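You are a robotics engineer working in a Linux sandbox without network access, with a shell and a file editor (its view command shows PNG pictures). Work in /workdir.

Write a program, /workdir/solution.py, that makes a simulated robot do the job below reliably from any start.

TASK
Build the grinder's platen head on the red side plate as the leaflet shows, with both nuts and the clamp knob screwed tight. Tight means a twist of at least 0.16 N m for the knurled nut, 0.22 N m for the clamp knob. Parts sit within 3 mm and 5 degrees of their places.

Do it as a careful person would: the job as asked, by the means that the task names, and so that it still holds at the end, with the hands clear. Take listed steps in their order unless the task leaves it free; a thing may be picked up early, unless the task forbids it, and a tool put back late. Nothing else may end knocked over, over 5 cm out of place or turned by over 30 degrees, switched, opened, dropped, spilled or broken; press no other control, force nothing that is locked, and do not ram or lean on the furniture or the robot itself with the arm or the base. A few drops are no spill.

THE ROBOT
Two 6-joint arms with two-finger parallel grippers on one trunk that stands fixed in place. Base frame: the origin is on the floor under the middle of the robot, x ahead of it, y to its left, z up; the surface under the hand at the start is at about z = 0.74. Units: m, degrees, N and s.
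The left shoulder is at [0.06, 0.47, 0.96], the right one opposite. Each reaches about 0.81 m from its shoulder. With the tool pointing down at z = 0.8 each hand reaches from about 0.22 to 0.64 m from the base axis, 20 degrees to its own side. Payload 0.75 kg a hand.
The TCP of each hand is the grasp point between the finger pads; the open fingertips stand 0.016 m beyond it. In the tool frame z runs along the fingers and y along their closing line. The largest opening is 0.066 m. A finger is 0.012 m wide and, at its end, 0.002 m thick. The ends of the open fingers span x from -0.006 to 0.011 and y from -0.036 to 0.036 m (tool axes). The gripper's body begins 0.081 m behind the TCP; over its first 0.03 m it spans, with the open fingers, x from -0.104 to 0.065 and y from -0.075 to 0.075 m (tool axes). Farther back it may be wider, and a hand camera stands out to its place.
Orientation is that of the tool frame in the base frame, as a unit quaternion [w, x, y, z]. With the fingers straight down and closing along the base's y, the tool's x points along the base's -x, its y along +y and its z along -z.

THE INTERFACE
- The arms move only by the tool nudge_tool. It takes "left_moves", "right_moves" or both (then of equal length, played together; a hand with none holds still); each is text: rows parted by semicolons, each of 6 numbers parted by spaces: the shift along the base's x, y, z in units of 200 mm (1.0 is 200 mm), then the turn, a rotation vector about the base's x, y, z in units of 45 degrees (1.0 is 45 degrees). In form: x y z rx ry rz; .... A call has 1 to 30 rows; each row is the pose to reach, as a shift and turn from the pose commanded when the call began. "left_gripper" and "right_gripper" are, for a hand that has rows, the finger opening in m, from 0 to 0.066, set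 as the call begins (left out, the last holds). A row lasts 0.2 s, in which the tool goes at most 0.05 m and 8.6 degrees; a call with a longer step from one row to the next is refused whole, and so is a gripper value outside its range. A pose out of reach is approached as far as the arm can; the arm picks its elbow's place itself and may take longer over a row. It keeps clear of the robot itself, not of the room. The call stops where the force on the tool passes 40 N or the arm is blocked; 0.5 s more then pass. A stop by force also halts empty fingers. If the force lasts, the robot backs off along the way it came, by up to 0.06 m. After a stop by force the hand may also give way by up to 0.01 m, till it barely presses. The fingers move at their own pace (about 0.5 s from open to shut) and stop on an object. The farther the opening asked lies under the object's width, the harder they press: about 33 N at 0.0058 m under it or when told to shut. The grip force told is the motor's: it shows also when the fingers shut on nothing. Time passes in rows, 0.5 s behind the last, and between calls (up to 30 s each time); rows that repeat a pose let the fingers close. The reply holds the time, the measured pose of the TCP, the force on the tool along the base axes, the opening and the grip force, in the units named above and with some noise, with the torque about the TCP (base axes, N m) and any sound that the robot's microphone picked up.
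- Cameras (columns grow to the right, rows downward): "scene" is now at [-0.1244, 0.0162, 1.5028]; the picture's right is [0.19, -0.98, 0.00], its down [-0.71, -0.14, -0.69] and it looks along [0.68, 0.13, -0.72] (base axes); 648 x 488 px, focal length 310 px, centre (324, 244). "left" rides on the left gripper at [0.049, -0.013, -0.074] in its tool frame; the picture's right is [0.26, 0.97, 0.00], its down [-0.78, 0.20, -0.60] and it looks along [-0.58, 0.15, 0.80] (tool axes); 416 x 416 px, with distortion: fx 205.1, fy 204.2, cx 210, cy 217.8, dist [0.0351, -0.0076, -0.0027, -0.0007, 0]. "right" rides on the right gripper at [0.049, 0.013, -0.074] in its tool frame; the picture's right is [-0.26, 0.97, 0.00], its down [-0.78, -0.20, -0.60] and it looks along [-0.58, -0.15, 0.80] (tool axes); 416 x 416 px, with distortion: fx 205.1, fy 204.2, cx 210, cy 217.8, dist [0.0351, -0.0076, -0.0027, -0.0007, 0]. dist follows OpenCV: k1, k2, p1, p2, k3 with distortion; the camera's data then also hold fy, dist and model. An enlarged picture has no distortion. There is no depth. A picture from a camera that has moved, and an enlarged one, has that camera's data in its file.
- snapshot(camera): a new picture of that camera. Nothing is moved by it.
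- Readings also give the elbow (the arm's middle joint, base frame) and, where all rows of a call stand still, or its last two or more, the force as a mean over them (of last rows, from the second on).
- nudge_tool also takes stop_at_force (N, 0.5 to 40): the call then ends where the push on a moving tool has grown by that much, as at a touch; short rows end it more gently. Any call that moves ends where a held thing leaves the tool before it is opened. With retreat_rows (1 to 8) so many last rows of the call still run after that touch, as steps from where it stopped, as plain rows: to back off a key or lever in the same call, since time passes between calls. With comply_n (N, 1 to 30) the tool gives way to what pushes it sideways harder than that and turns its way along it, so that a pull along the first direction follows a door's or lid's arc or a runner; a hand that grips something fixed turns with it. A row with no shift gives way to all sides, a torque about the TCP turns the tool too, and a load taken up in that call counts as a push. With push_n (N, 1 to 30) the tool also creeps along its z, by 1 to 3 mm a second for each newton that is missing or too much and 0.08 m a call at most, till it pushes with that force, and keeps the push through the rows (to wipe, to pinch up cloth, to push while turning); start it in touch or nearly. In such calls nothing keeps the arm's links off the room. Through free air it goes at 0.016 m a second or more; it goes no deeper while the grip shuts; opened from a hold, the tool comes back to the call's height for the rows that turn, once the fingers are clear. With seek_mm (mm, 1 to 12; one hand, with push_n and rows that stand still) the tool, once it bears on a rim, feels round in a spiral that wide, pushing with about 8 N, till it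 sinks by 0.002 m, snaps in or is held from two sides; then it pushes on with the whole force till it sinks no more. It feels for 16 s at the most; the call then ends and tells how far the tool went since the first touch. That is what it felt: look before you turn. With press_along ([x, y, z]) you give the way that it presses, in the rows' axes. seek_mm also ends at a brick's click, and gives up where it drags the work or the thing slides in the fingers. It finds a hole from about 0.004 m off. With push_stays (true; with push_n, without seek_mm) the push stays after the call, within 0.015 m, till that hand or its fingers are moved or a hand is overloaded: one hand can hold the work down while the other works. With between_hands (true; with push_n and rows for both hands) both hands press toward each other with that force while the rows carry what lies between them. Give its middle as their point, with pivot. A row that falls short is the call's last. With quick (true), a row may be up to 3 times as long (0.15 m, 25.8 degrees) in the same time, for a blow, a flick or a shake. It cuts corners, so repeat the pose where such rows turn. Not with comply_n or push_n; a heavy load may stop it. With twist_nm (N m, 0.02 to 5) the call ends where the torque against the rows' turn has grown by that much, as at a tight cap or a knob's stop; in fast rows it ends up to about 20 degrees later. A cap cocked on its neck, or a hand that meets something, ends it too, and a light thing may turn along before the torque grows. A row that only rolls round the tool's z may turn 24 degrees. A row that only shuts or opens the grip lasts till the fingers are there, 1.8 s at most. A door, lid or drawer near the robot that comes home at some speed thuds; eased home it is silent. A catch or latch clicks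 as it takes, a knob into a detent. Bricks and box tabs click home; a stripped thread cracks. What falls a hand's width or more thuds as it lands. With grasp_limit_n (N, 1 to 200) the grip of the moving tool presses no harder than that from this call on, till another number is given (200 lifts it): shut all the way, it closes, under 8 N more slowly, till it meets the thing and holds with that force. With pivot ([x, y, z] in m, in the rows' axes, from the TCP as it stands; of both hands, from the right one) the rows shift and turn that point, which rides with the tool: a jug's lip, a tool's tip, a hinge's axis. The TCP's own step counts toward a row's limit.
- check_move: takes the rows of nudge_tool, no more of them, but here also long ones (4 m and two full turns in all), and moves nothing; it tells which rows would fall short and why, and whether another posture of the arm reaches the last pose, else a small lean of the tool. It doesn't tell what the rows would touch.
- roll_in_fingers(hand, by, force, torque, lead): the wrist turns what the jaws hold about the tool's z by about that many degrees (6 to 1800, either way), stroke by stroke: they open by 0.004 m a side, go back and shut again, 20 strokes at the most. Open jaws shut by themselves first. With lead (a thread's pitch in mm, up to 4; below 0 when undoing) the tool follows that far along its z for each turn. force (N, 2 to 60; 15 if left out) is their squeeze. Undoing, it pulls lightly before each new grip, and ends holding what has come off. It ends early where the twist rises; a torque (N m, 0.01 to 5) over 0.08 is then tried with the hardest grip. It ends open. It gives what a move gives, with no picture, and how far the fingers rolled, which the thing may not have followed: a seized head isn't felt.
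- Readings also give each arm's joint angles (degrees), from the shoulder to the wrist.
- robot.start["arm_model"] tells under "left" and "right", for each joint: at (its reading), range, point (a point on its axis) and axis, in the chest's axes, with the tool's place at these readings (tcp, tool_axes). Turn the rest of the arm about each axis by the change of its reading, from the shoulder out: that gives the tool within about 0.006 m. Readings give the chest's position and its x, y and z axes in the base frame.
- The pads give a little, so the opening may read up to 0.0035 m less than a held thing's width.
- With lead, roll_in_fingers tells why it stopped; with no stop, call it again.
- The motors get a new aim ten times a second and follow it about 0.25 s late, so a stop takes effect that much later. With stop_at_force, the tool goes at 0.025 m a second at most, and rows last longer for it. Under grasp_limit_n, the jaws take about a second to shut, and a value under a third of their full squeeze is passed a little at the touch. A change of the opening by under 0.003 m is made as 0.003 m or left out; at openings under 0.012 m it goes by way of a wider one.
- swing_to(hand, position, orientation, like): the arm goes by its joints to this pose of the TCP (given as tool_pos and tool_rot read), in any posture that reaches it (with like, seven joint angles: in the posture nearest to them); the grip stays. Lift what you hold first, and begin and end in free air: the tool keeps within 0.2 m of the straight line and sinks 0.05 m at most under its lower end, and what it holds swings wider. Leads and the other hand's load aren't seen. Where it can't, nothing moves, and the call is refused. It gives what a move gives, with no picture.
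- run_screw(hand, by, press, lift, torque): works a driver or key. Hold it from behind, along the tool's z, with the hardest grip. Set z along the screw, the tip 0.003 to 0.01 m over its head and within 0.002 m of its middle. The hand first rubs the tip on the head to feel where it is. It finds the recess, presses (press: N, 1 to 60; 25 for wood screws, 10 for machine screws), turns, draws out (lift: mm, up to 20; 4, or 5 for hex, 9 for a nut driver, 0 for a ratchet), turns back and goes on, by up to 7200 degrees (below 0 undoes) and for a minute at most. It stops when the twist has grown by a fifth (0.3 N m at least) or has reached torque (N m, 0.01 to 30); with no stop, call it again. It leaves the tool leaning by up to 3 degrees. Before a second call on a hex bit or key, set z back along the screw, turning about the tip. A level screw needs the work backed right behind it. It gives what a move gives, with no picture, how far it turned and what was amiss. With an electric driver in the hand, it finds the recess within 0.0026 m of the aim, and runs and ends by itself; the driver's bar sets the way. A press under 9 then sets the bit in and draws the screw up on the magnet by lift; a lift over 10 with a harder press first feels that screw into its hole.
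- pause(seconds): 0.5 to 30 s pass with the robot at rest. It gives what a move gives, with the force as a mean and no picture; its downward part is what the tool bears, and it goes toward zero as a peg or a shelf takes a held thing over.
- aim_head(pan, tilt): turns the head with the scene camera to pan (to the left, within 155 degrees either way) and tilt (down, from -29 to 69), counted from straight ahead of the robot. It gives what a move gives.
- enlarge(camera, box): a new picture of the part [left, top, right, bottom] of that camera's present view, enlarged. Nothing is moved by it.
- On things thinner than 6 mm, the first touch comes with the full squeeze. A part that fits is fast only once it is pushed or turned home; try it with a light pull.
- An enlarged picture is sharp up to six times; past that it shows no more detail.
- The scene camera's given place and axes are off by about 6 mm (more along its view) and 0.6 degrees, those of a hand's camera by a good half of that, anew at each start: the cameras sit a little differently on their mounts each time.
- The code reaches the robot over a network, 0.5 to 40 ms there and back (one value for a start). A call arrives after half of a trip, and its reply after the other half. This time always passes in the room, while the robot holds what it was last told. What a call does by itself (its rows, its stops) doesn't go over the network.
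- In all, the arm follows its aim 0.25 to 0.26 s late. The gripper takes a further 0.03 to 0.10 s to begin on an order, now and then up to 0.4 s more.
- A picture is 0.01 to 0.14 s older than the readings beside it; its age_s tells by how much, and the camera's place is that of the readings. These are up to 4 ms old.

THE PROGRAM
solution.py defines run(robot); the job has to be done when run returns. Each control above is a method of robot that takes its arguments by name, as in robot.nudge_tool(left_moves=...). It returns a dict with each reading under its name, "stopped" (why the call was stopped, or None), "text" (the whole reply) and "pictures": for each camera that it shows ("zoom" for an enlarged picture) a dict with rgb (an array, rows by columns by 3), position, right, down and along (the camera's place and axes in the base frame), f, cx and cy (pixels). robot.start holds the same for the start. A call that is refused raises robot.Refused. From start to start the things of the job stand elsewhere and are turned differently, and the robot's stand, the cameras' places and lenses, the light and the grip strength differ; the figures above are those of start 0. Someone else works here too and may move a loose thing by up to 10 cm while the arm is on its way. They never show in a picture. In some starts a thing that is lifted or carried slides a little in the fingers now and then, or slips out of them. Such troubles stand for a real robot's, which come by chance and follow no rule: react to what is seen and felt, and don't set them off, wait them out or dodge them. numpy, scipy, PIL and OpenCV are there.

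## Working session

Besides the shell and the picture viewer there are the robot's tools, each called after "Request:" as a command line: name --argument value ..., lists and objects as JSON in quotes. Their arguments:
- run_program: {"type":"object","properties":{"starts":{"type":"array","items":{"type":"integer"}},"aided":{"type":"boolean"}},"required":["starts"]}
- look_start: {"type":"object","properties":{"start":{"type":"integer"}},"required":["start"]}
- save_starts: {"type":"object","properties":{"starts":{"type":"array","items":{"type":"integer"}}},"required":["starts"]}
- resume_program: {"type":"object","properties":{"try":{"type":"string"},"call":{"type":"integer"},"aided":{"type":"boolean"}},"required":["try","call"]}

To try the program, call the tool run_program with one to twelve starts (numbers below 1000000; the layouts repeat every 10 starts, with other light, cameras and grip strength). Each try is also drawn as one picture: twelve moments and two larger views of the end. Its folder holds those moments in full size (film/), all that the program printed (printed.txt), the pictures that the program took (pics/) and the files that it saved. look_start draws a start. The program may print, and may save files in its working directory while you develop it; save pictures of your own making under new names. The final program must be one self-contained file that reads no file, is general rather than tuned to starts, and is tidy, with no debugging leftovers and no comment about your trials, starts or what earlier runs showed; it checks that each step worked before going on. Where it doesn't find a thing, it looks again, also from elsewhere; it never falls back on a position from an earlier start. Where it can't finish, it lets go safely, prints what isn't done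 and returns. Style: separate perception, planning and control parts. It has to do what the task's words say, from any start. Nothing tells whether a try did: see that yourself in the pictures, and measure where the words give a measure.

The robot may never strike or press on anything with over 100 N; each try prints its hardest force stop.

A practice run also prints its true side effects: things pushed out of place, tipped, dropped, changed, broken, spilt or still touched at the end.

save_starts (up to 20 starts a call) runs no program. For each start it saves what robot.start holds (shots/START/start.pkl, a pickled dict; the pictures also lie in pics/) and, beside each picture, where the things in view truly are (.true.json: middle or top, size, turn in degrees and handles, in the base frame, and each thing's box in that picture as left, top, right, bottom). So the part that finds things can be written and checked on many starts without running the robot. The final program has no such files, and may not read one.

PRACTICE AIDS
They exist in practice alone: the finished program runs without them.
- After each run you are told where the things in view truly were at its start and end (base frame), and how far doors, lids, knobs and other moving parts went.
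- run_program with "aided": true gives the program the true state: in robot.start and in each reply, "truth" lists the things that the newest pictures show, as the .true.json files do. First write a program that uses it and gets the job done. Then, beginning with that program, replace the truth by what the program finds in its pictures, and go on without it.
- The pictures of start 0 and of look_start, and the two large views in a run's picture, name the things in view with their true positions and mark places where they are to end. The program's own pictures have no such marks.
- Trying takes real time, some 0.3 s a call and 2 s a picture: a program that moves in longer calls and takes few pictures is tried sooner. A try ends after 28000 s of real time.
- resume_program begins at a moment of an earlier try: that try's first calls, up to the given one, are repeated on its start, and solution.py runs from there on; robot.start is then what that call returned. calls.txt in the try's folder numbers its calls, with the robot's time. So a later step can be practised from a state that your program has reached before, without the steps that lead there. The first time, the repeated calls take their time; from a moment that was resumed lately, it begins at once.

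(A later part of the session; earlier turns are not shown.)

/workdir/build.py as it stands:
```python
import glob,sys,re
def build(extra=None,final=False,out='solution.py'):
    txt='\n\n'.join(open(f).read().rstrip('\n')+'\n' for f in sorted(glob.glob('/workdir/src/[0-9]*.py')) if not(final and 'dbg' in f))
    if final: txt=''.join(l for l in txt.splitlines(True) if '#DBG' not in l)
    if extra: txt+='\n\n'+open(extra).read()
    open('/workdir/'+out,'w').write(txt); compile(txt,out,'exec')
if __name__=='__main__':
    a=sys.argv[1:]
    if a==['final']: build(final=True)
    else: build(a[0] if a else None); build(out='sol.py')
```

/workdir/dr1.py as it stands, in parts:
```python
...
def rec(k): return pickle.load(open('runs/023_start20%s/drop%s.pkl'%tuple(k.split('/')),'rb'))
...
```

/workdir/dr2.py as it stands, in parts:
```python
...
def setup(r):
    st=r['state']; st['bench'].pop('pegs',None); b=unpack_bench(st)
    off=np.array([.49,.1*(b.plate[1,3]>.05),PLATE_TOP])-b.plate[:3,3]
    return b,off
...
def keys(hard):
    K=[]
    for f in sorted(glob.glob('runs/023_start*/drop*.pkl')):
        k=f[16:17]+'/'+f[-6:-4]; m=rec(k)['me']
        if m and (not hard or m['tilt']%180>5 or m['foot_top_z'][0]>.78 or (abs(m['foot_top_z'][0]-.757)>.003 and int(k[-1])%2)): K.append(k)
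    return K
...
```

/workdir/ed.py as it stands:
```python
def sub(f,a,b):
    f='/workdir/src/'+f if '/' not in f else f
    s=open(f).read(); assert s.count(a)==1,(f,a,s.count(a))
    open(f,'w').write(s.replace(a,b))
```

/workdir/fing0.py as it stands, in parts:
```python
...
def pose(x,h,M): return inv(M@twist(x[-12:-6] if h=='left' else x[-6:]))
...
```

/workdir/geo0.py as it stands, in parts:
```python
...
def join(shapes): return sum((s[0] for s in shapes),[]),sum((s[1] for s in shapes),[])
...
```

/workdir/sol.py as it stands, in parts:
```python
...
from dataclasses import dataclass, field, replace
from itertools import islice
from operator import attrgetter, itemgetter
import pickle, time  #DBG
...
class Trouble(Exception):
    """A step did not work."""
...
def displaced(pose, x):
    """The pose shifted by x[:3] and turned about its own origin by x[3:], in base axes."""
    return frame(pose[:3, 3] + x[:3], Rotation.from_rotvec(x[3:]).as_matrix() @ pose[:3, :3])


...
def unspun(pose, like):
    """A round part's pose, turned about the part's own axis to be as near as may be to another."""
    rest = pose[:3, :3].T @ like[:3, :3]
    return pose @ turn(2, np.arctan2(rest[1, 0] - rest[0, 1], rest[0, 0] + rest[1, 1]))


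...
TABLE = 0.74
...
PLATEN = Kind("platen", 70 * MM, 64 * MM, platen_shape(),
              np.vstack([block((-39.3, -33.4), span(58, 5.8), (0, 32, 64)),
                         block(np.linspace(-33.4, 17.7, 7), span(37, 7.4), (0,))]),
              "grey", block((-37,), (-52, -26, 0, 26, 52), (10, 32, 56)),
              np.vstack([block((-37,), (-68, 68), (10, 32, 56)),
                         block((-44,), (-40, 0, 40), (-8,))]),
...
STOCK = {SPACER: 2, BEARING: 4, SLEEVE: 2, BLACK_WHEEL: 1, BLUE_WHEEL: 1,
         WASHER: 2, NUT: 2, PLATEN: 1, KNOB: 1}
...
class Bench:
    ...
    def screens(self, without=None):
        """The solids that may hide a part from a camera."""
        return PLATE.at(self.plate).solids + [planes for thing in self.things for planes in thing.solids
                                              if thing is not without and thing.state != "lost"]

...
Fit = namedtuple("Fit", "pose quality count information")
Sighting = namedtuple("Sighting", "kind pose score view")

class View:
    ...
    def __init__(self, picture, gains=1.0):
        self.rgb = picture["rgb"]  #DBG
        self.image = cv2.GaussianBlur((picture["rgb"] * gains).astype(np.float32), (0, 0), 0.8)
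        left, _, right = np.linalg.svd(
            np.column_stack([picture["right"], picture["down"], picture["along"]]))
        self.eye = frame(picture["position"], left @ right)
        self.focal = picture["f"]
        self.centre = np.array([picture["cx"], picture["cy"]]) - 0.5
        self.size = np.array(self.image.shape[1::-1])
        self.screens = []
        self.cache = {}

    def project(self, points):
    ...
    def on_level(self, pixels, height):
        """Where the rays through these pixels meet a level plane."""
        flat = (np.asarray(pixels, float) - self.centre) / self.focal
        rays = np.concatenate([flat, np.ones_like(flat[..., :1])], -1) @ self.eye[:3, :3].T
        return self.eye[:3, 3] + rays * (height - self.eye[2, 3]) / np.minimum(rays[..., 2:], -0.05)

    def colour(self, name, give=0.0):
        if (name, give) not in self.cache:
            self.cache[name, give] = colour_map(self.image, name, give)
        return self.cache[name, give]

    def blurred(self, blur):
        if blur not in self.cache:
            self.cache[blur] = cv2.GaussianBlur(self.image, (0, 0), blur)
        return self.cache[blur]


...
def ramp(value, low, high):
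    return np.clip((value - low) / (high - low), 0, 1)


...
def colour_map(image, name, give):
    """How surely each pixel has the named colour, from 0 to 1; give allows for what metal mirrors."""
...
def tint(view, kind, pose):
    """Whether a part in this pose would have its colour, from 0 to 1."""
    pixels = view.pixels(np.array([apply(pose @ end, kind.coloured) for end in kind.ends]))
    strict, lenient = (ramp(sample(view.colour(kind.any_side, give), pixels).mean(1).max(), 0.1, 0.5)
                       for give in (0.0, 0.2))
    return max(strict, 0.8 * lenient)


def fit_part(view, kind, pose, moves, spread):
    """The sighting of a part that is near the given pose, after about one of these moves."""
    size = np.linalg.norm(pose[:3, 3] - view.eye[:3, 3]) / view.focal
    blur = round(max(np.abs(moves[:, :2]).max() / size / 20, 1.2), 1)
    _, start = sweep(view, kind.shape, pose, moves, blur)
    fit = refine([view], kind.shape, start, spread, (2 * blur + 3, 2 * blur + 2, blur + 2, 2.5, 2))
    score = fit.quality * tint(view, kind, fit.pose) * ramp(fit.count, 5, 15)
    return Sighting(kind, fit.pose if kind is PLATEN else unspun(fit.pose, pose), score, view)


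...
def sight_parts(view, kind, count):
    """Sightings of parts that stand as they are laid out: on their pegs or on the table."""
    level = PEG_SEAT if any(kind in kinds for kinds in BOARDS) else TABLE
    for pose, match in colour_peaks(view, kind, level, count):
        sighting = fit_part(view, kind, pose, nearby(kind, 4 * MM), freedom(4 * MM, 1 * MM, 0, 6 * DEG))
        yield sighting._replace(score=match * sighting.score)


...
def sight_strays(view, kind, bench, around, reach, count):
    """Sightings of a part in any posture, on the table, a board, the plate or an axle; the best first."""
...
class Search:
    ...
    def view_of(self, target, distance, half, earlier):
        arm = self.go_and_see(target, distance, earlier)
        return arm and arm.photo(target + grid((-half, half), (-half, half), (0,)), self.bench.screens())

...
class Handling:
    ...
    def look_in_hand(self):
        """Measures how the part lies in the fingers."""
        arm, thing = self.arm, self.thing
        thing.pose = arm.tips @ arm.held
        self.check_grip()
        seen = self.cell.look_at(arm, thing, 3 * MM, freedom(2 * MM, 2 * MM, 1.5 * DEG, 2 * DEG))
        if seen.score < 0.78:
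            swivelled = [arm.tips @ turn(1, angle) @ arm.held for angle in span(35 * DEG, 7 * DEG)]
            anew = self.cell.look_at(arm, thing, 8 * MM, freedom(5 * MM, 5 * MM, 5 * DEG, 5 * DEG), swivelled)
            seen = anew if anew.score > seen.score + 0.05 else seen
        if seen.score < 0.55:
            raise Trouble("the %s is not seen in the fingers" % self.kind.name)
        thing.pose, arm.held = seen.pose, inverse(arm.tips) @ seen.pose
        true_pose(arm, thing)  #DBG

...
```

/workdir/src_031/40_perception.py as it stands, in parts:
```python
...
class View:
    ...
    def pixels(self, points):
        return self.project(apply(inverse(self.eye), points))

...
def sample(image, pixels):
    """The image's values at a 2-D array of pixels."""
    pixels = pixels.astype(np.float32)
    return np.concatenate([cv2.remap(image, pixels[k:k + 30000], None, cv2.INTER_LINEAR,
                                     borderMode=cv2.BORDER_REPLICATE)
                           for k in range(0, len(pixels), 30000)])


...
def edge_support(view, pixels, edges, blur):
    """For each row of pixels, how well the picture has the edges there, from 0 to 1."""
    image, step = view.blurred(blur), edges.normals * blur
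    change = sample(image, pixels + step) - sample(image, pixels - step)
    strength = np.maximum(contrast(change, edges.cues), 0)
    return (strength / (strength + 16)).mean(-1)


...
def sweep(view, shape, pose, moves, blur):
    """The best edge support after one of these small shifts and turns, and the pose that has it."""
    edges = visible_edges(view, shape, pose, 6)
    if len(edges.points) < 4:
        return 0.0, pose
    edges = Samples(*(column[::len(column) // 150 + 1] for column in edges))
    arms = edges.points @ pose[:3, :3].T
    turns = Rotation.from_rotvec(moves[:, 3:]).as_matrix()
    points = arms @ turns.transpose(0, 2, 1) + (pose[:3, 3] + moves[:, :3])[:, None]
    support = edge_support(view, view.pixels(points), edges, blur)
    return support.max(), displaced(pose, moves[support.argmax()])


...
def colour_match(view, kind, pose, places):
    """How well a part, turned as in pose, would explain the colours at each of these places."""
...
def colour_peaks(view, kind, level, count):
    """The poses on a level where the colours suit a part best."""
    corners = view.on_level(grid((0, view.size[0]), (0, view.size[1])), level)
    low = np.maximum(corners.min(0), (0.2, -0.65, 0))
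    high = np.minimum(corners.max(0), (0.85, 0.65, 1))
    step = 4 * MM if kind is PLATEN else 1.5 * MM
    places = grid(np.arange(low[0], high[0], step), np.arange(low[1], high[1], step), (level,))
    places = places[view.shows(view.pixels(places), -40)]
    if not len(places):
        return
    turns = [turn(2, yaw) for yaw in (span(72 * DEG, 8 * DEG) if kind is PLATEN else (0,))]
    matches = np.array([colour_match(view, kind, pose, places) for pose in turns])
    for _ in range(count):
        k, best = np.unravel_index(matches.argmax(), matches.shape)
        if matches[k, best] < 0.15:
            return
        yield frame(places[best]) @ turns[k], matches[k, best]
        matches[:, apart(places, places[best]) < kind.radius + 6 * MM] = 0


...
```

View /workdir/runs/032_start504/film.png

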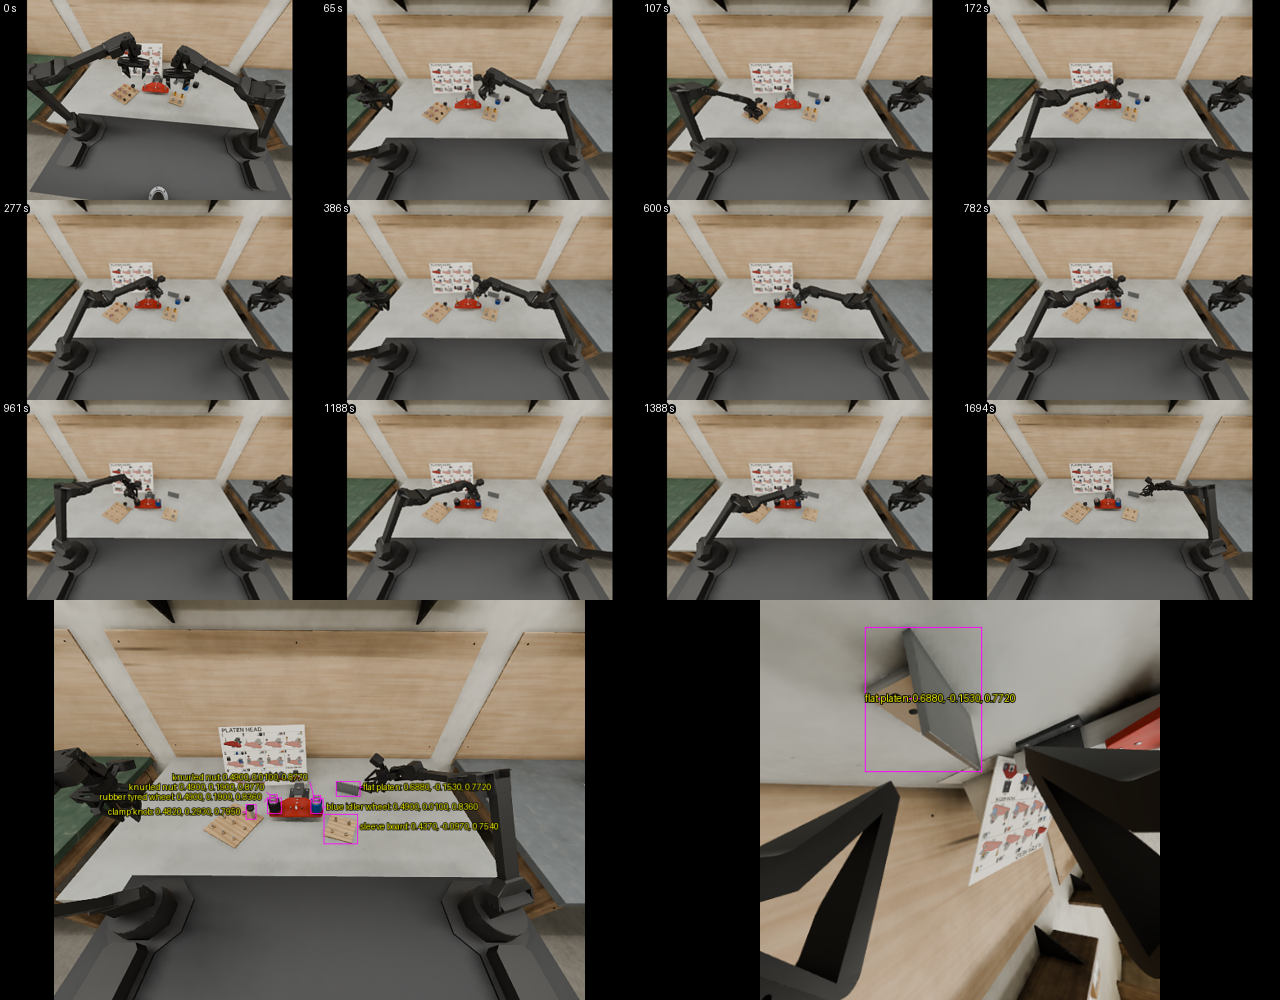

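View /tmp/a.jpg

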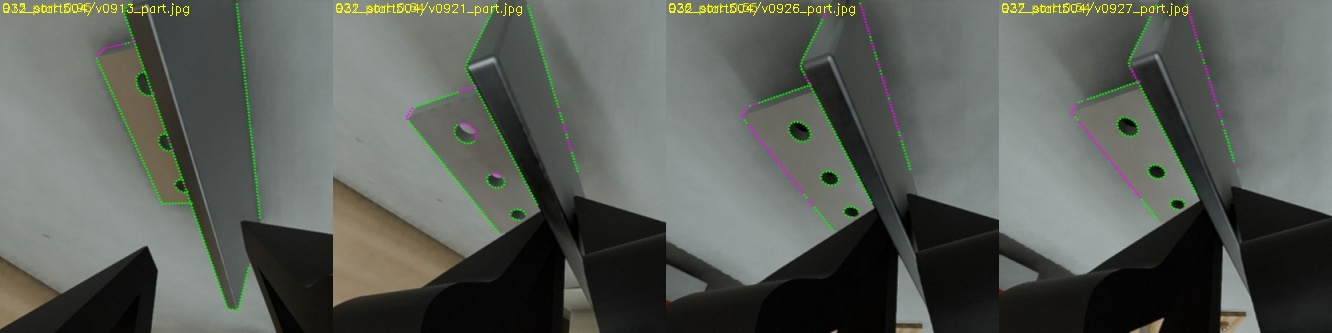

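```bash
cd /workdir && cat > an17.py <<'EOF'
import sys,glob,re,collections,numpy as np
R=collections.defaultdict(list)
for f in sorted(sum((glob.glob('runs/%s_*/log.txt'%a) for a in sys.argv[1:]),[])):
    phase='pick'
    for l in open(f):
        p=l.split()
        if len(p)<2: continue
        if p[1]=='CARRY': phase='pick'
        elif p[1]=='gripped': phase='hand'
        elif p[1] in('stroke',): phase='seat'
        elif p[1]=='lower' and float(p[2])<0: phase='seat'
        m=re.search(r'look (.*) ([\d.]+) tint ([\d.]+)',l)
        if m: R[m[1],phase].append((float(m[2]),float(m[3]),f[14:17]+':'+p[0]))
for k in sorted(R):
    v=sorted(R[k]); print(k,len(v),'med %.2f'%np.median([x[0] for x in v]),' '.join('%.2f/%.1f@%s'%x for x in v[:5]))
EOF
python3 an17.py 028 032; awk '$1+0>=440 && $1+0<=530' runs/032_start505/log.txt | grep -v " fix" | cut -c1-180
```

```text
('bearing', 'hand') 306 med 0.98 0.76/1.0@508:386 0.76/1.0@510:465 0.77/1.0@508:385 0.80/1.0@510:200 0.81/1.0@510:498
('bearing', 'pick') 221 med 0.96 0.00/0.0@505:518 0.78/1.0@510:189 0.85/1.0@510:486 0.86/1.0@402:187 0.86/1.0@406:127
('bearing', 'seat') 92 med 0.99 0.92/1.0@408:157 0.94/1.0@404:429 0.94/1.0@407:154 0.94/1.0@504:401 0.94/1.0@508:156
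('black wheel', 'hand') 89 med 0.92 0.89/1.0@404:317 0.89/1.0@404:320 0.89/1.0@405:338 0.89/1.0@409:379 0.89/1.0@502:322
('black wheel', 'pick') 93 med 1.00 0.00/0.1@504:279 0.00/0.2@510:350 0.02/0.3@408:295 0.97/1.0@501:332 1.00/1.0@400:331
('black wheel', 'seat') 45 med 0.95 0.88/1.0@409:398 0.88/1.0@502:334 0.88/1.0@505:396 0.88/1.0@506:291 0.88/1.0@508:301
('blue wheel', 'hand') 45 med 0.94 0.85/1.0@405:394 0.87/1.0@511:401 0.90/1.0@408:355 0.90/1.0@509:393 0.91/1.0@408:359
('blue wheel', 'pick') 47 med 0.98 0.00/0.1@507:328 0.92/1.0@502:345 0.93/1.0@502:341 0.95/1.0@405:381 0.95/1.0@511:387
('blue wheel', 'seat') 45 med 0.97 0.84/1.0@506:326 0.87/1.0@405:413 0.88/1.0@508:341 0.88/1.0@509:409 0.89/1.0@408:379
('clamp knob', 'hand') 40 med 0.94 0.80/1.0@511:1087 0.84/1.0@409:1082 0.85/1.0@408:1025 0.86/1.0@407:964 0.86/1.0@409:1078
('clamp knob', 'pick') 42 med 0.93 0.75/1.0@511:1077 0.80/1.0@511:1080 0.85/1.0@508:930 0.87/1.0@406:1009 0.87/1.0@505:1080
('clamp knob', 'seat') 125 med 0.98 0.82/1.0@509:1197 0.89/1.0@404:1243 0.89/1.0@409:1288 0.90/1.0@402:1182 0.90/1.0@406:1202
('nut', 'hand') 103 med 0.96 0.65/0.8@511:807 0.65/0.8@511:808 0.72/0.8@511:584 0.73/0.8@510:654 0.73/0.8@511:585
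('nut', 'pick') 100 med 0.94 0.66/0.8@511:803 0.68/1.0@503:676 0.73/0.8@407:483 0.73/0.8@501:825 0.73/0.8@503:499
('nut', 'seat') 221 med 0.96 0.73/0.8@503:673 0.73/0.8@511:768 0.74/0.8@501:794 0.74/0.8@505:819 0.74/0.8@511:661
('platen', 'hand') 106 med 0.85 0.54/0.8@504:927 0.55/0.8@504:926 0.57/0.6@408:1007 0.61/0.7@408:1006 0.61/0.7@408:962
('platen', 'pick') 68 med 0.91 0.67/1.0@500:976 0.70/1.0@503:903 0.71/1.0@500:978 0.73/1.0@402:926 0.76/1.0@511:1014
('platen', 'seat') 21 med 0.93 0.82/1.0@400:1012 0.85/1.0@506:962 0.90/1.0@511:1074 0.91/1.0@501:1063 0.92/1.0@401:994
('sleeve', 'hand') 171 med 0.89 0.60/1.0@505:241 0.62/1.0@510:259 0.66/1.0@510:260 0.68/1.0@505:238 0.70/1.0@505:239
('sleeve', 'pick') 120 med 0.93 0.83/1.0@405:244 0.84/1.0@510:300 0.85/1.0@510:304 0.86/1.0@405:295 0.86/1.0@407:211
('sleeve', 'seat') 44 med 0.97 0.79/0.8@403:244 0.79/0.8@409:304 0.80/0.8@507:238 0.83/0.8@402:314 0.86/0.9@407:244
('spacer', 'hand') 146 med 1.00 0.89/1.0@402:99 0.89/1.0@509:61 0.89/1.0@511:64 0.90/1.0@400:118 0.90/1.0@403:58
('spacer', 'pick') 102 med 1.00 0.97/1.0@403:50 0.97/1.0@500:87 0.97/1.0@503:50 0.97/1.0@510:86 0.98/1.0@400:88
('spacer', 'seat') 44 med 1.00 0.92/1.0@401:87 0.92/1.0@500:83 0.92/1.0@505:83 0.92/1.0@511:86 0.93/1.0@405:143
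('washer', 'hand') 140 med 1.00 0.87/1.0@506:412 0.87/1.0@510:590 0.88/1.0@402:489 0.88/1.0@406:439 0.88/1.0@406:443
('washer', 'pick') 98 med 0.98 0.60/1.0@402:482 0.69/1.0@406:433 0.69/1.0@506:405 0.74/0.8@400:565 0.75/0.8@510:599
('washer', 'seat') 43 med 1.00 0.97/1.0@402:507 0.97/1.0@501:535 0.98/1.0@400:590 0.98/1.0@401:540 0.98/1.0@402:541
441  look bearing 0.97 tint 1.00 [-0.1 -0.0  0.2] [0.0 0.0 0.0]
445  at grasp [0.3 0.1 0.5]
446  gripped 30.60 32.80 [0.2 0.3 0.6]
448  look bearing 0.96 tint 1.00 [0.2 0.7 0.5] [ 1.2 -0.3 -0.0]
452  look bearing 0.97 tint 1.00 [-0.1  0.0  0.1] [-0.0  0.2 -0.0]
455   lower 28.70 [ 0.1 -0.1 -0.2] drift [0.0 0.0 0.0] 30.60
455  at entry [ 0.1 -0.1 -0.2]
456   lower 24.70 [ 0.8 -0.6  0.9] drift [0.0 0.0 0.0] 30.60
457   lower 20.70 [ 0.3 -0.1  0.7] drift [0.0 0.0 0.0] 30.60
458  look bearing 0.99 tint 1.00 [-0.1  0.0  0.0] [ 0.2  0.4 -0.0]
459   lower 13.30 [ 0.6 -0.4  1.5] drift [0.0 0.0 0.0] 30.60
460   lower 5.90 [ 0.8 -0.5  4.6] drift [0.0 0.0 0.0] 30.30
461   wiggle 5.90 [-0.1  0.1 -0.5] drift [0.0 0.0 0.0] 30.30
462   lower -1.50 [-0.1  0.0  4.2] drift [0.0 0.0 0.0] 30.30
465  look bearing 0.99 tint 1.00 [-0.8  0.3  3.0] [2.5 3.4 0.0]
467  look bearing 0.99 tint 1.00 [-0.8  0.4  3.0] [2.6 3.6 0.0]
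467 TROUBLE the bearing is not seated
471  on pin 0.96 [-0.3  1.3  3.5] 4.84
471 CARRY bearing left cost 7.89 tilt 12.00 7.16 from [486.3  88.6 857.5] 4.84 to [486.6  87.3 854.0] 0.00 -41.86 stroke 0.00
473  look bearing 0.98 tint 1.00 [-0.3 -1.6  0.5] [-0.6 -0.0  0.0]
475  look bearing 0.98 tint 1.00 [-0.4  0.5 -0.8] [0.2 0.4 0.0]
476  at grasp [0.7 0.2 0.1]
477  gripped 30.30 33.20 [ 0.4 -0.1  0.2]
479  look bearing 0.99 tint 1.00 [ 0.5 -0.0 -0.0] [-0.1 -0.2 -0.0]
483  look bearing 0.98 tint 1.00 [-0.0  0.0  0.0] [0.1 0.0 0.0]
485   lower 28.70 [ 0.5 -0.3  1.0] drift [0.0 0.0 0.0] 30.30
487   lower 28.70 [ 1.0 -0.5  1.3] drift [ 0.1 -0.1  0.3] 30.30
489   lower 28.70 [ 0.4 -0.5  1.0] drift [ 0.4 -0.2  0.7] 30.30
489  at entry [ 0.4 -0.5  1.0]
490   lower 24.70 [ 0.3 -0.5  1.1] drift [ 0.4 -0.2  0.7] 30.30
491   lower 20.70 [ 0.0 -0.3  1.4] drift [ 0.4 -0.2  0.7] 30.30
492  look bearing 0.99 tint 1.00 [ 0.0 -0.0 -0.0] [-0.0 -0.0 -0.0]
493   lower 13.30 [ 0.3 -0.5  0.7] drift [ 0.4 -0.2  0.7] 30.30
494   lower 5.90 [-0.6  0.1  0.3] drift [ 0.4 -0.2  0.7] 30.30
495   lower -1.50 [-0.5  0.4  2.6] drift [ 0.4 -0.2  0.7] 30.30
498  look bearing 0.98 tint 1.00 [-0.3  0.3 -0.1] [-0.0 -0.0 -0.0]
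498 CARRY bearing left cost 0.26 tilt 0.00 0.00 from [492.6 351.6 757.0] 0.00 to [290.0   0.0 740.0] 0.00 -33.92 stroke 0.00
500  look bearing 0.92 tint 1.00 [ 0.3  0.7 -0.4] [-0.0  0.0  0.0]
502  look bearing 0.96 tint 1.00 [-0.3  0.0 -0.1] [-0.0  0.0  0.0]
504  at grasp [0.3 0.1 0.4]
505  gripped 30.60 33.20 [ 0.4 -0.1  0.5]
507  look bearing 0.96 tint 1.00 [0.1 0.3 0.4] [0.3 0.4 0.0]
509  look bearing 0.93 tint 1.00 [ 0.1 -0.0 -0.1] [ 0.1 -0.3  0.0]
511   lower -1.50 [-1.0 -0.8  0.8] drift [0.0 0.0 0.0] 30.60
513 CARRY bearing right cost 8.88 tilt 15.00 15.00 from [290.0   0.0 740.0] 0.00 to [486.8 -92.7 854.0] 0.00 41.51 stroke 0.00
518  look bearing 0.00 tint 0.00 [ -2.2 -11.6   0.1] [-0.0 -0.0  0.0]
518 TROUBLE the bearing is not where it was
530  hint 1.00 [323.5 -82.8 763.4] 0.00
```

```bash
cd /workdir && cat > /tmp/e4.py <<'EOF'
from ed import sub
sub('src/10_geometry.py','from itertools import islice\n','from functools import lru_cache\nfrom itertools import islice\n')
sub('src/40_perception.py','''        self.screens = []
        self.cache = {}
''','''        self.screens = []
''')
sub('src/40_perception.py','''    def colour(self, name, give=0.0):
        if (name, give) not in self.cache:
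            self.cache[name, give] = colour_map(self.image, name, give)
        return self.cache[name, give]

    def blurred(self, blur):
        if blur not in self.cache:
            self.cache[blur] = cv2.GaussianBlur(self.image, (0, 0), blur)
        return self.cache[blur]
''','''    @lru_cache(maxsize=6)
    def colour(self, name, give=0.0):
        return colour_map(self.image, name, give)

    @lru_cache(maxsize=4)
    def blurred(self, blur):
        return cv2.GaussianBlur(self.image, (0, 0), blur)
''')
sub('src/40_perception.py','''Sighting = namedtuple("Sighting", "kind pose score view")''','''# The score of a sighting rates its outline and its colour; the quality, its outline alone.
Sighting = namedtuple("Sighting", "kind pose score quality view")''')
sub('src/40_perception.py','''    score = fit.quality * tint(view, kind, fit.pose) * ramp(fit.count, 5, 15)
    return Sighting(kind, fit.pose if kind is PLATEN else unspun(fit.pose, pose), score, view)''','''    quality = fit.quality * ramp(fit.count, 5, 15)
    return Sighting(kind, fit.pose if kind is PLATEN else unspun(fit.pose, pose),
                    quality * tint(view, kind, fit.pose), quality, view)''')
sub('src/80_job.py','''        if seen.score < 0.55:
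            raise Trouble("the %s is not seen in the fingers"''','''        if seen.quality < 0.5:
            raise Trouble("the %s is not seen in the fingers"''')
EOF
python3 /tmp/e4.py && python3 build.py && python3 /tmp/mem.py; cat > /tmp/mem2.py <<'EOF'
import tracemalloc,sys,time
sys.path.insert(0,'/workdir')
from dr2 import *
import sol
r=rec(keys(True)[0]); b,off=setup(r)
D=[d for d in r['views'] if d['tag']=='tile']
v=view_of(D[0]); v.screens=b.screens()
tracemalloc.start()
for kind in STOCK:
    tracemalloc.reset_peak(); t=time.time(); list(sight_parts(v,kind,5)); a=tracemalloc.get_traced_memory()[1]>>20; t1=time.time()-t
    tracemalloc.reset_peak(); t=time.time(); sight_strays(v,kind,b,np.r_[v.on_level(v.centre,TABLE)[:2],TABLE],.2,2)
    print(kind.name,a,tracemalloc.get_traced_memory()[1]>>20,'%.1f %.1f'%(t1,time.time()-t))
EOF
python3 /tmp/mem2.py
```

```text
start 10 MB peak; now 10
import 82 MB peak; now 82
(488, 648, 3)
views 127 MB peak; now 127
find_parts 24 353 MB peak; now 194
strays 5 353 MB peak; now 173
spacer 71 73 0.3 4.6
bearing 147 44 0.4 2.4
sleeve 195 94 0.4 4.5
black wheel 92 44 0.3 4.9
blue wheel 92 36 0.1 0.1
washer 92 62 0.2 2.4
nut 92 48 0.2 2.9
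platen 44 92 0.6 2.3
clamp knob 138 42 0.4 4.1
```

```bash
cd /workdir && cat > /tmp/e5.py <<'EOF'
from ed import sub
sub('src/40_perception.py','''    pixels = pixels.astype(np.float32)
    return np.concatenate([cv2.remap(image, pixels[k:k + 30000], None, cv2.INTER_LINEAR,
                                     borderMode=cv2.BORDER_REPLICATE)
                           for k in range(0, len(pixels), 30000)])
''','''    return cv2.remap(image, pixels.astype(np.float32), None, cv2.INTER_LINEAR, borderMode=cv2.BORDER_REPLICATE)


def batches(rows, size):
    return [rows[k:k + size] for k in range(0, len(rows), size)]
''')
sub('src/40_perception.py','''    arms = edges.points @ pose[:3, :3].T
    turns = Rotation.from_rotvec(moves[:, 3:]).as_matrix()
    points = arms @ turns.transpose(0, 2, 1) + (pose[:3, 3] + moves[:, :3])[:, None]
    support = edge_support(view, view.pixels(points), edges, blur)
    return support.max(), displaced(pose, moves[support.argmax()])
''','''    arms, support = edges.points @ pose[:3, :3].T, []
    for batch in batches(moves, 400):
        turns = Rotation.from_rotvec(batch[:, 3:]).as_matrix()
        points = arms @ turns.transpose(0, 2, 1) + (pose[:3, 3] + batch[:, :3])[:, None]
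        support.extend(edge_support(view, view.pixels(points), edges, blur))
    return max(support), displaced(pose, moves[np.argmax(support)])
''')
sub('src/40_perception.py','''    matches = np.array([colour_match(view, kind, pose, places) for pose in turns])
''','''    matches = np.hstack([[colour_match(view, kind, pose, batch) for pose in turns]
                         for batch in batches(places, 4000)])
''')
EOF
python3 /tmp/e5.py && python3 build.py && python3 /tmp/mem.py && python3 /tmp/mem2.py; grep -n "sample(" src/*.py | cut -c1-170
```

```text
start 10 MB peak; now 10
import 82 MB peak; now 82
(488, 648, 3)
views 127 MB peak; now 128
find_parts 26 171 MB peak; now 171
strays 6 177 MB peak; now 177
spacer 18 73 0.3 5.9
bearing 31 44 0.3 2.8
sleeve 34 94 0.4 5.3
black wheel 34 37 0.3 5.9
blue wheel 31 36 0.1 0.2
washer 34 62 0.2 3.4
nut 34 48 0.3 3.9
platen 30 36 0.7 3.0
clamp knob 34 42 0.4 5.4
src/40_perception.py:52:def sample(image, pixels):
src/40_perception.py:68:    colours = sample(view.image, pixels[view.shows(pixels)][None])[0]
src/40_perception.py:143:    change = sample(image, pixels + step) - sample(image, pixels - step)
src/40_perception.py:153:    profile = sum(sample(view.image, lines + k * across) for k in (-1.2, 0, 1.2)) / 3
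src/40_perception.py:226:    match = sample(colours, inner).mean(1) - sample(colours, outer).mean(1)
src/40_perception.py:298:    strict, lenient = (ramp(sample(view.colour(kind.any_side, give), pixels).mean(1).max(), 0.1, 0.5)
src/40_perception.py:379:    colour, detail = (cv2.GaussianBlur(sample(image, pixels.reshape(len(axis), -1, 2))
src/40_perception.py:481:    shades = np.log(sample(view.image, view.pixels(discs)) + 6)
```

```bash
cd /workdir && cat > /tmp/e6.py <<'EOF'
from ed import sub
sub('src/40_perception.py','''        support.extend(edge_support(view, view.pixels(points), edges, blur))
    return max(support), displaced(pose, moves[np.argmax(support)])
''','''        support.append(edge_support(view, view.pixels(points), edges, blur))
    support = np.concatenate(support)
    return support.max(), displaced(pose, moves[support.argmax()])
''')
EOF
python3 /tmp/e6.py && python3 build.py; cat > an18.py <<'EOF'
# twists at the end of each screwing
import sys,glob,re,numpy as np
for f in sorted(sum((glob.glob('runs/%s_*/log.txt'%a) for a in sys.argv[1:]),[])):
    out=[]; cur=None
    for l in open(f):
        p=l.split()
        if len(p)<2: continue
        if p[1]=='CARRY': cur=dict(name=p[2][:3],tilt=re.search(r'tilt ([\d.]+)',l)[1][:-3],free=[],firm=[]); out.append(cur)
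        m=re.match(r'\d+\s+stroke \d+ [\d.]+ [\d.]+ \[(.*?)\] (\d+) (\d+)',l)
        if m:
            T=[float(x) for x in m[1].split(',')]
            (cur['firm'] if int(m[2]) else cur['free']).append(T[-1])
    print(f[14:17],' | '.join('%s t%-2s %.2f: %s'%(c['name'],c['tilt'],np.median(c['free']),' '.join('%2d'%round(100*t) for t in c['firm'])) for c in out if c['firm']))
EOF
python3 an18.py 028 032
```

```text
400 nut t22 0.09: 19 35 39 43 45 43 | nut t15 0.08: 32 55 55 54 51 | cla t36 0.10: 25 19 83 74 65 66
401 nut t15 0.08: 21 35 41 47 45 44 | nut t22 0.08: 32 38 38 44 40 | cla t36 0.10: 42 86 86 74 70
402 nut t36 0.10: 26 41 41 40 38 | nut t22 0.10: 25 39 43 37 36 37 | cla t36 0.09: 33 62 69 65 68
403 nut t8  0.10: 34 43 43 42 46 | nut t36 0.09: 25 36 55 49 49 | cla t22 0.10: 50 70 92 83 92
404 nut t22 0.10: 29 42 42 42 39 | nut t29 0.10: 29 17 41 37 41 | cla t15 0.10: 28 62 51 49 50 53
405 
406 nut t15 0.09: 35 42 42 41 42 | nut t29 0.09: 19 34 43 38 43 41 | cla t22 0.11: 34 73 78 69 71
407 nut t22 0.10: 29 33 17 19 16 36 | nut t36 0.08: 19 34 35 38 29 41 | cla t15 0.10: 36 62 68 62 63
408 nut t22 0.10: 21 38 37 39 39 29 | nut t36 0.10: 30 28 36 24 21 10  7 | cla t22 0.10: 31 29 23 22 47 49
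409 nut t29 0.11: 28 35 35 37 24 | nut t36 0.08: 28 42 36 36 25 | cla t15 0.09: 29 56 52 44 42 40
500 nut t22 0.08: 22 34 40 40 37 42 | nut t15 0.09: 27 37 36 11  9 | cla t36 0.10: 23 39 49 51 46 48
501 nut t15 0.09: 33 39 40 45 48 | nut t22 0.08: 23 37 42 37 43 41 | cla t36 0.09: 55 83 71 72 77
502 nut t36 0.12: 21 40 41 41 37 39 | nut t22 0.11: 34 52 51 51 45 | cla t36 0.10: 50 66 58 53 57
503 nut t36 0.13: 35 39 43 39 48 | nut t36 0.09: 19 34 52 52 47 44 | cla t22 0.11: 26 48 73 77 80 78
504 nut t22 0.11: 28 18 40 38 36 | nut t29 0.10: 27 31 38 41 38
505 nut t15 0.08: 18 32 24 35 38 35 | nut t15 0.08: 25 36 35 54 48 | cla t36 0.08: 42 70 56 68 54
506 nut t15 0.08: 30 35 14 12 11 | nut t36 0.10: 31 33 15 22 20 | cla t15 0.11: 42 55 60 60 56
507 nut t22 0.09: 25 48 45 44 48 | nut t36 0.09: 26 35 36 39 34 | cla t15 0.10: 32 66 73 60 68
508 nut t22 0.10: 38 45 41 42 42 | nut t36 0.09: 32 41 39 36 40 | cla t22 0.10: 34 52 71 74 72
509 nut t29 0.10: 22 36 29 28 23 35 | nut t36 0.09: 30 35 35 38 30 | cla t15 0.10: 32 51 49 57 49
510 nut t22 0.09: 31 34 34 23 36 | nut t15 0.08: 26 35 37 39 35 | cla t36 0.10: 26 54 52 48 57 59
511 nut t15 0.09: 18 33 47 46 47 45 | nut t22 0.09: 26 37 34 43 47 | cla t36 0.09: 35 72 47 51 65
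```

```bash
cd /workdir && python3 build.py && python3 lint.py | cut -c1-160 | head; rm -rf runs/02[1-4]_*/pics runs/029_*/pics
```

```text
unused globals ['restore']
unused methods [] unused attrs []
foreign attrs ['BORDER_REPLICATE', 'CC_STAT_AREA', 'GaussianBlur', 'INTER_LINEAR', 'LINE_AA', 'SCATTER', 'SPREAD', 'T', '_replace', 'abs', 'add', 'aim_head', 'a
long lines [(2176, 126), (2177, 143), (2183, 155), (2197, 131), (2202, 241), (2221, 148), (2222, 142), (2234, 136)]
```

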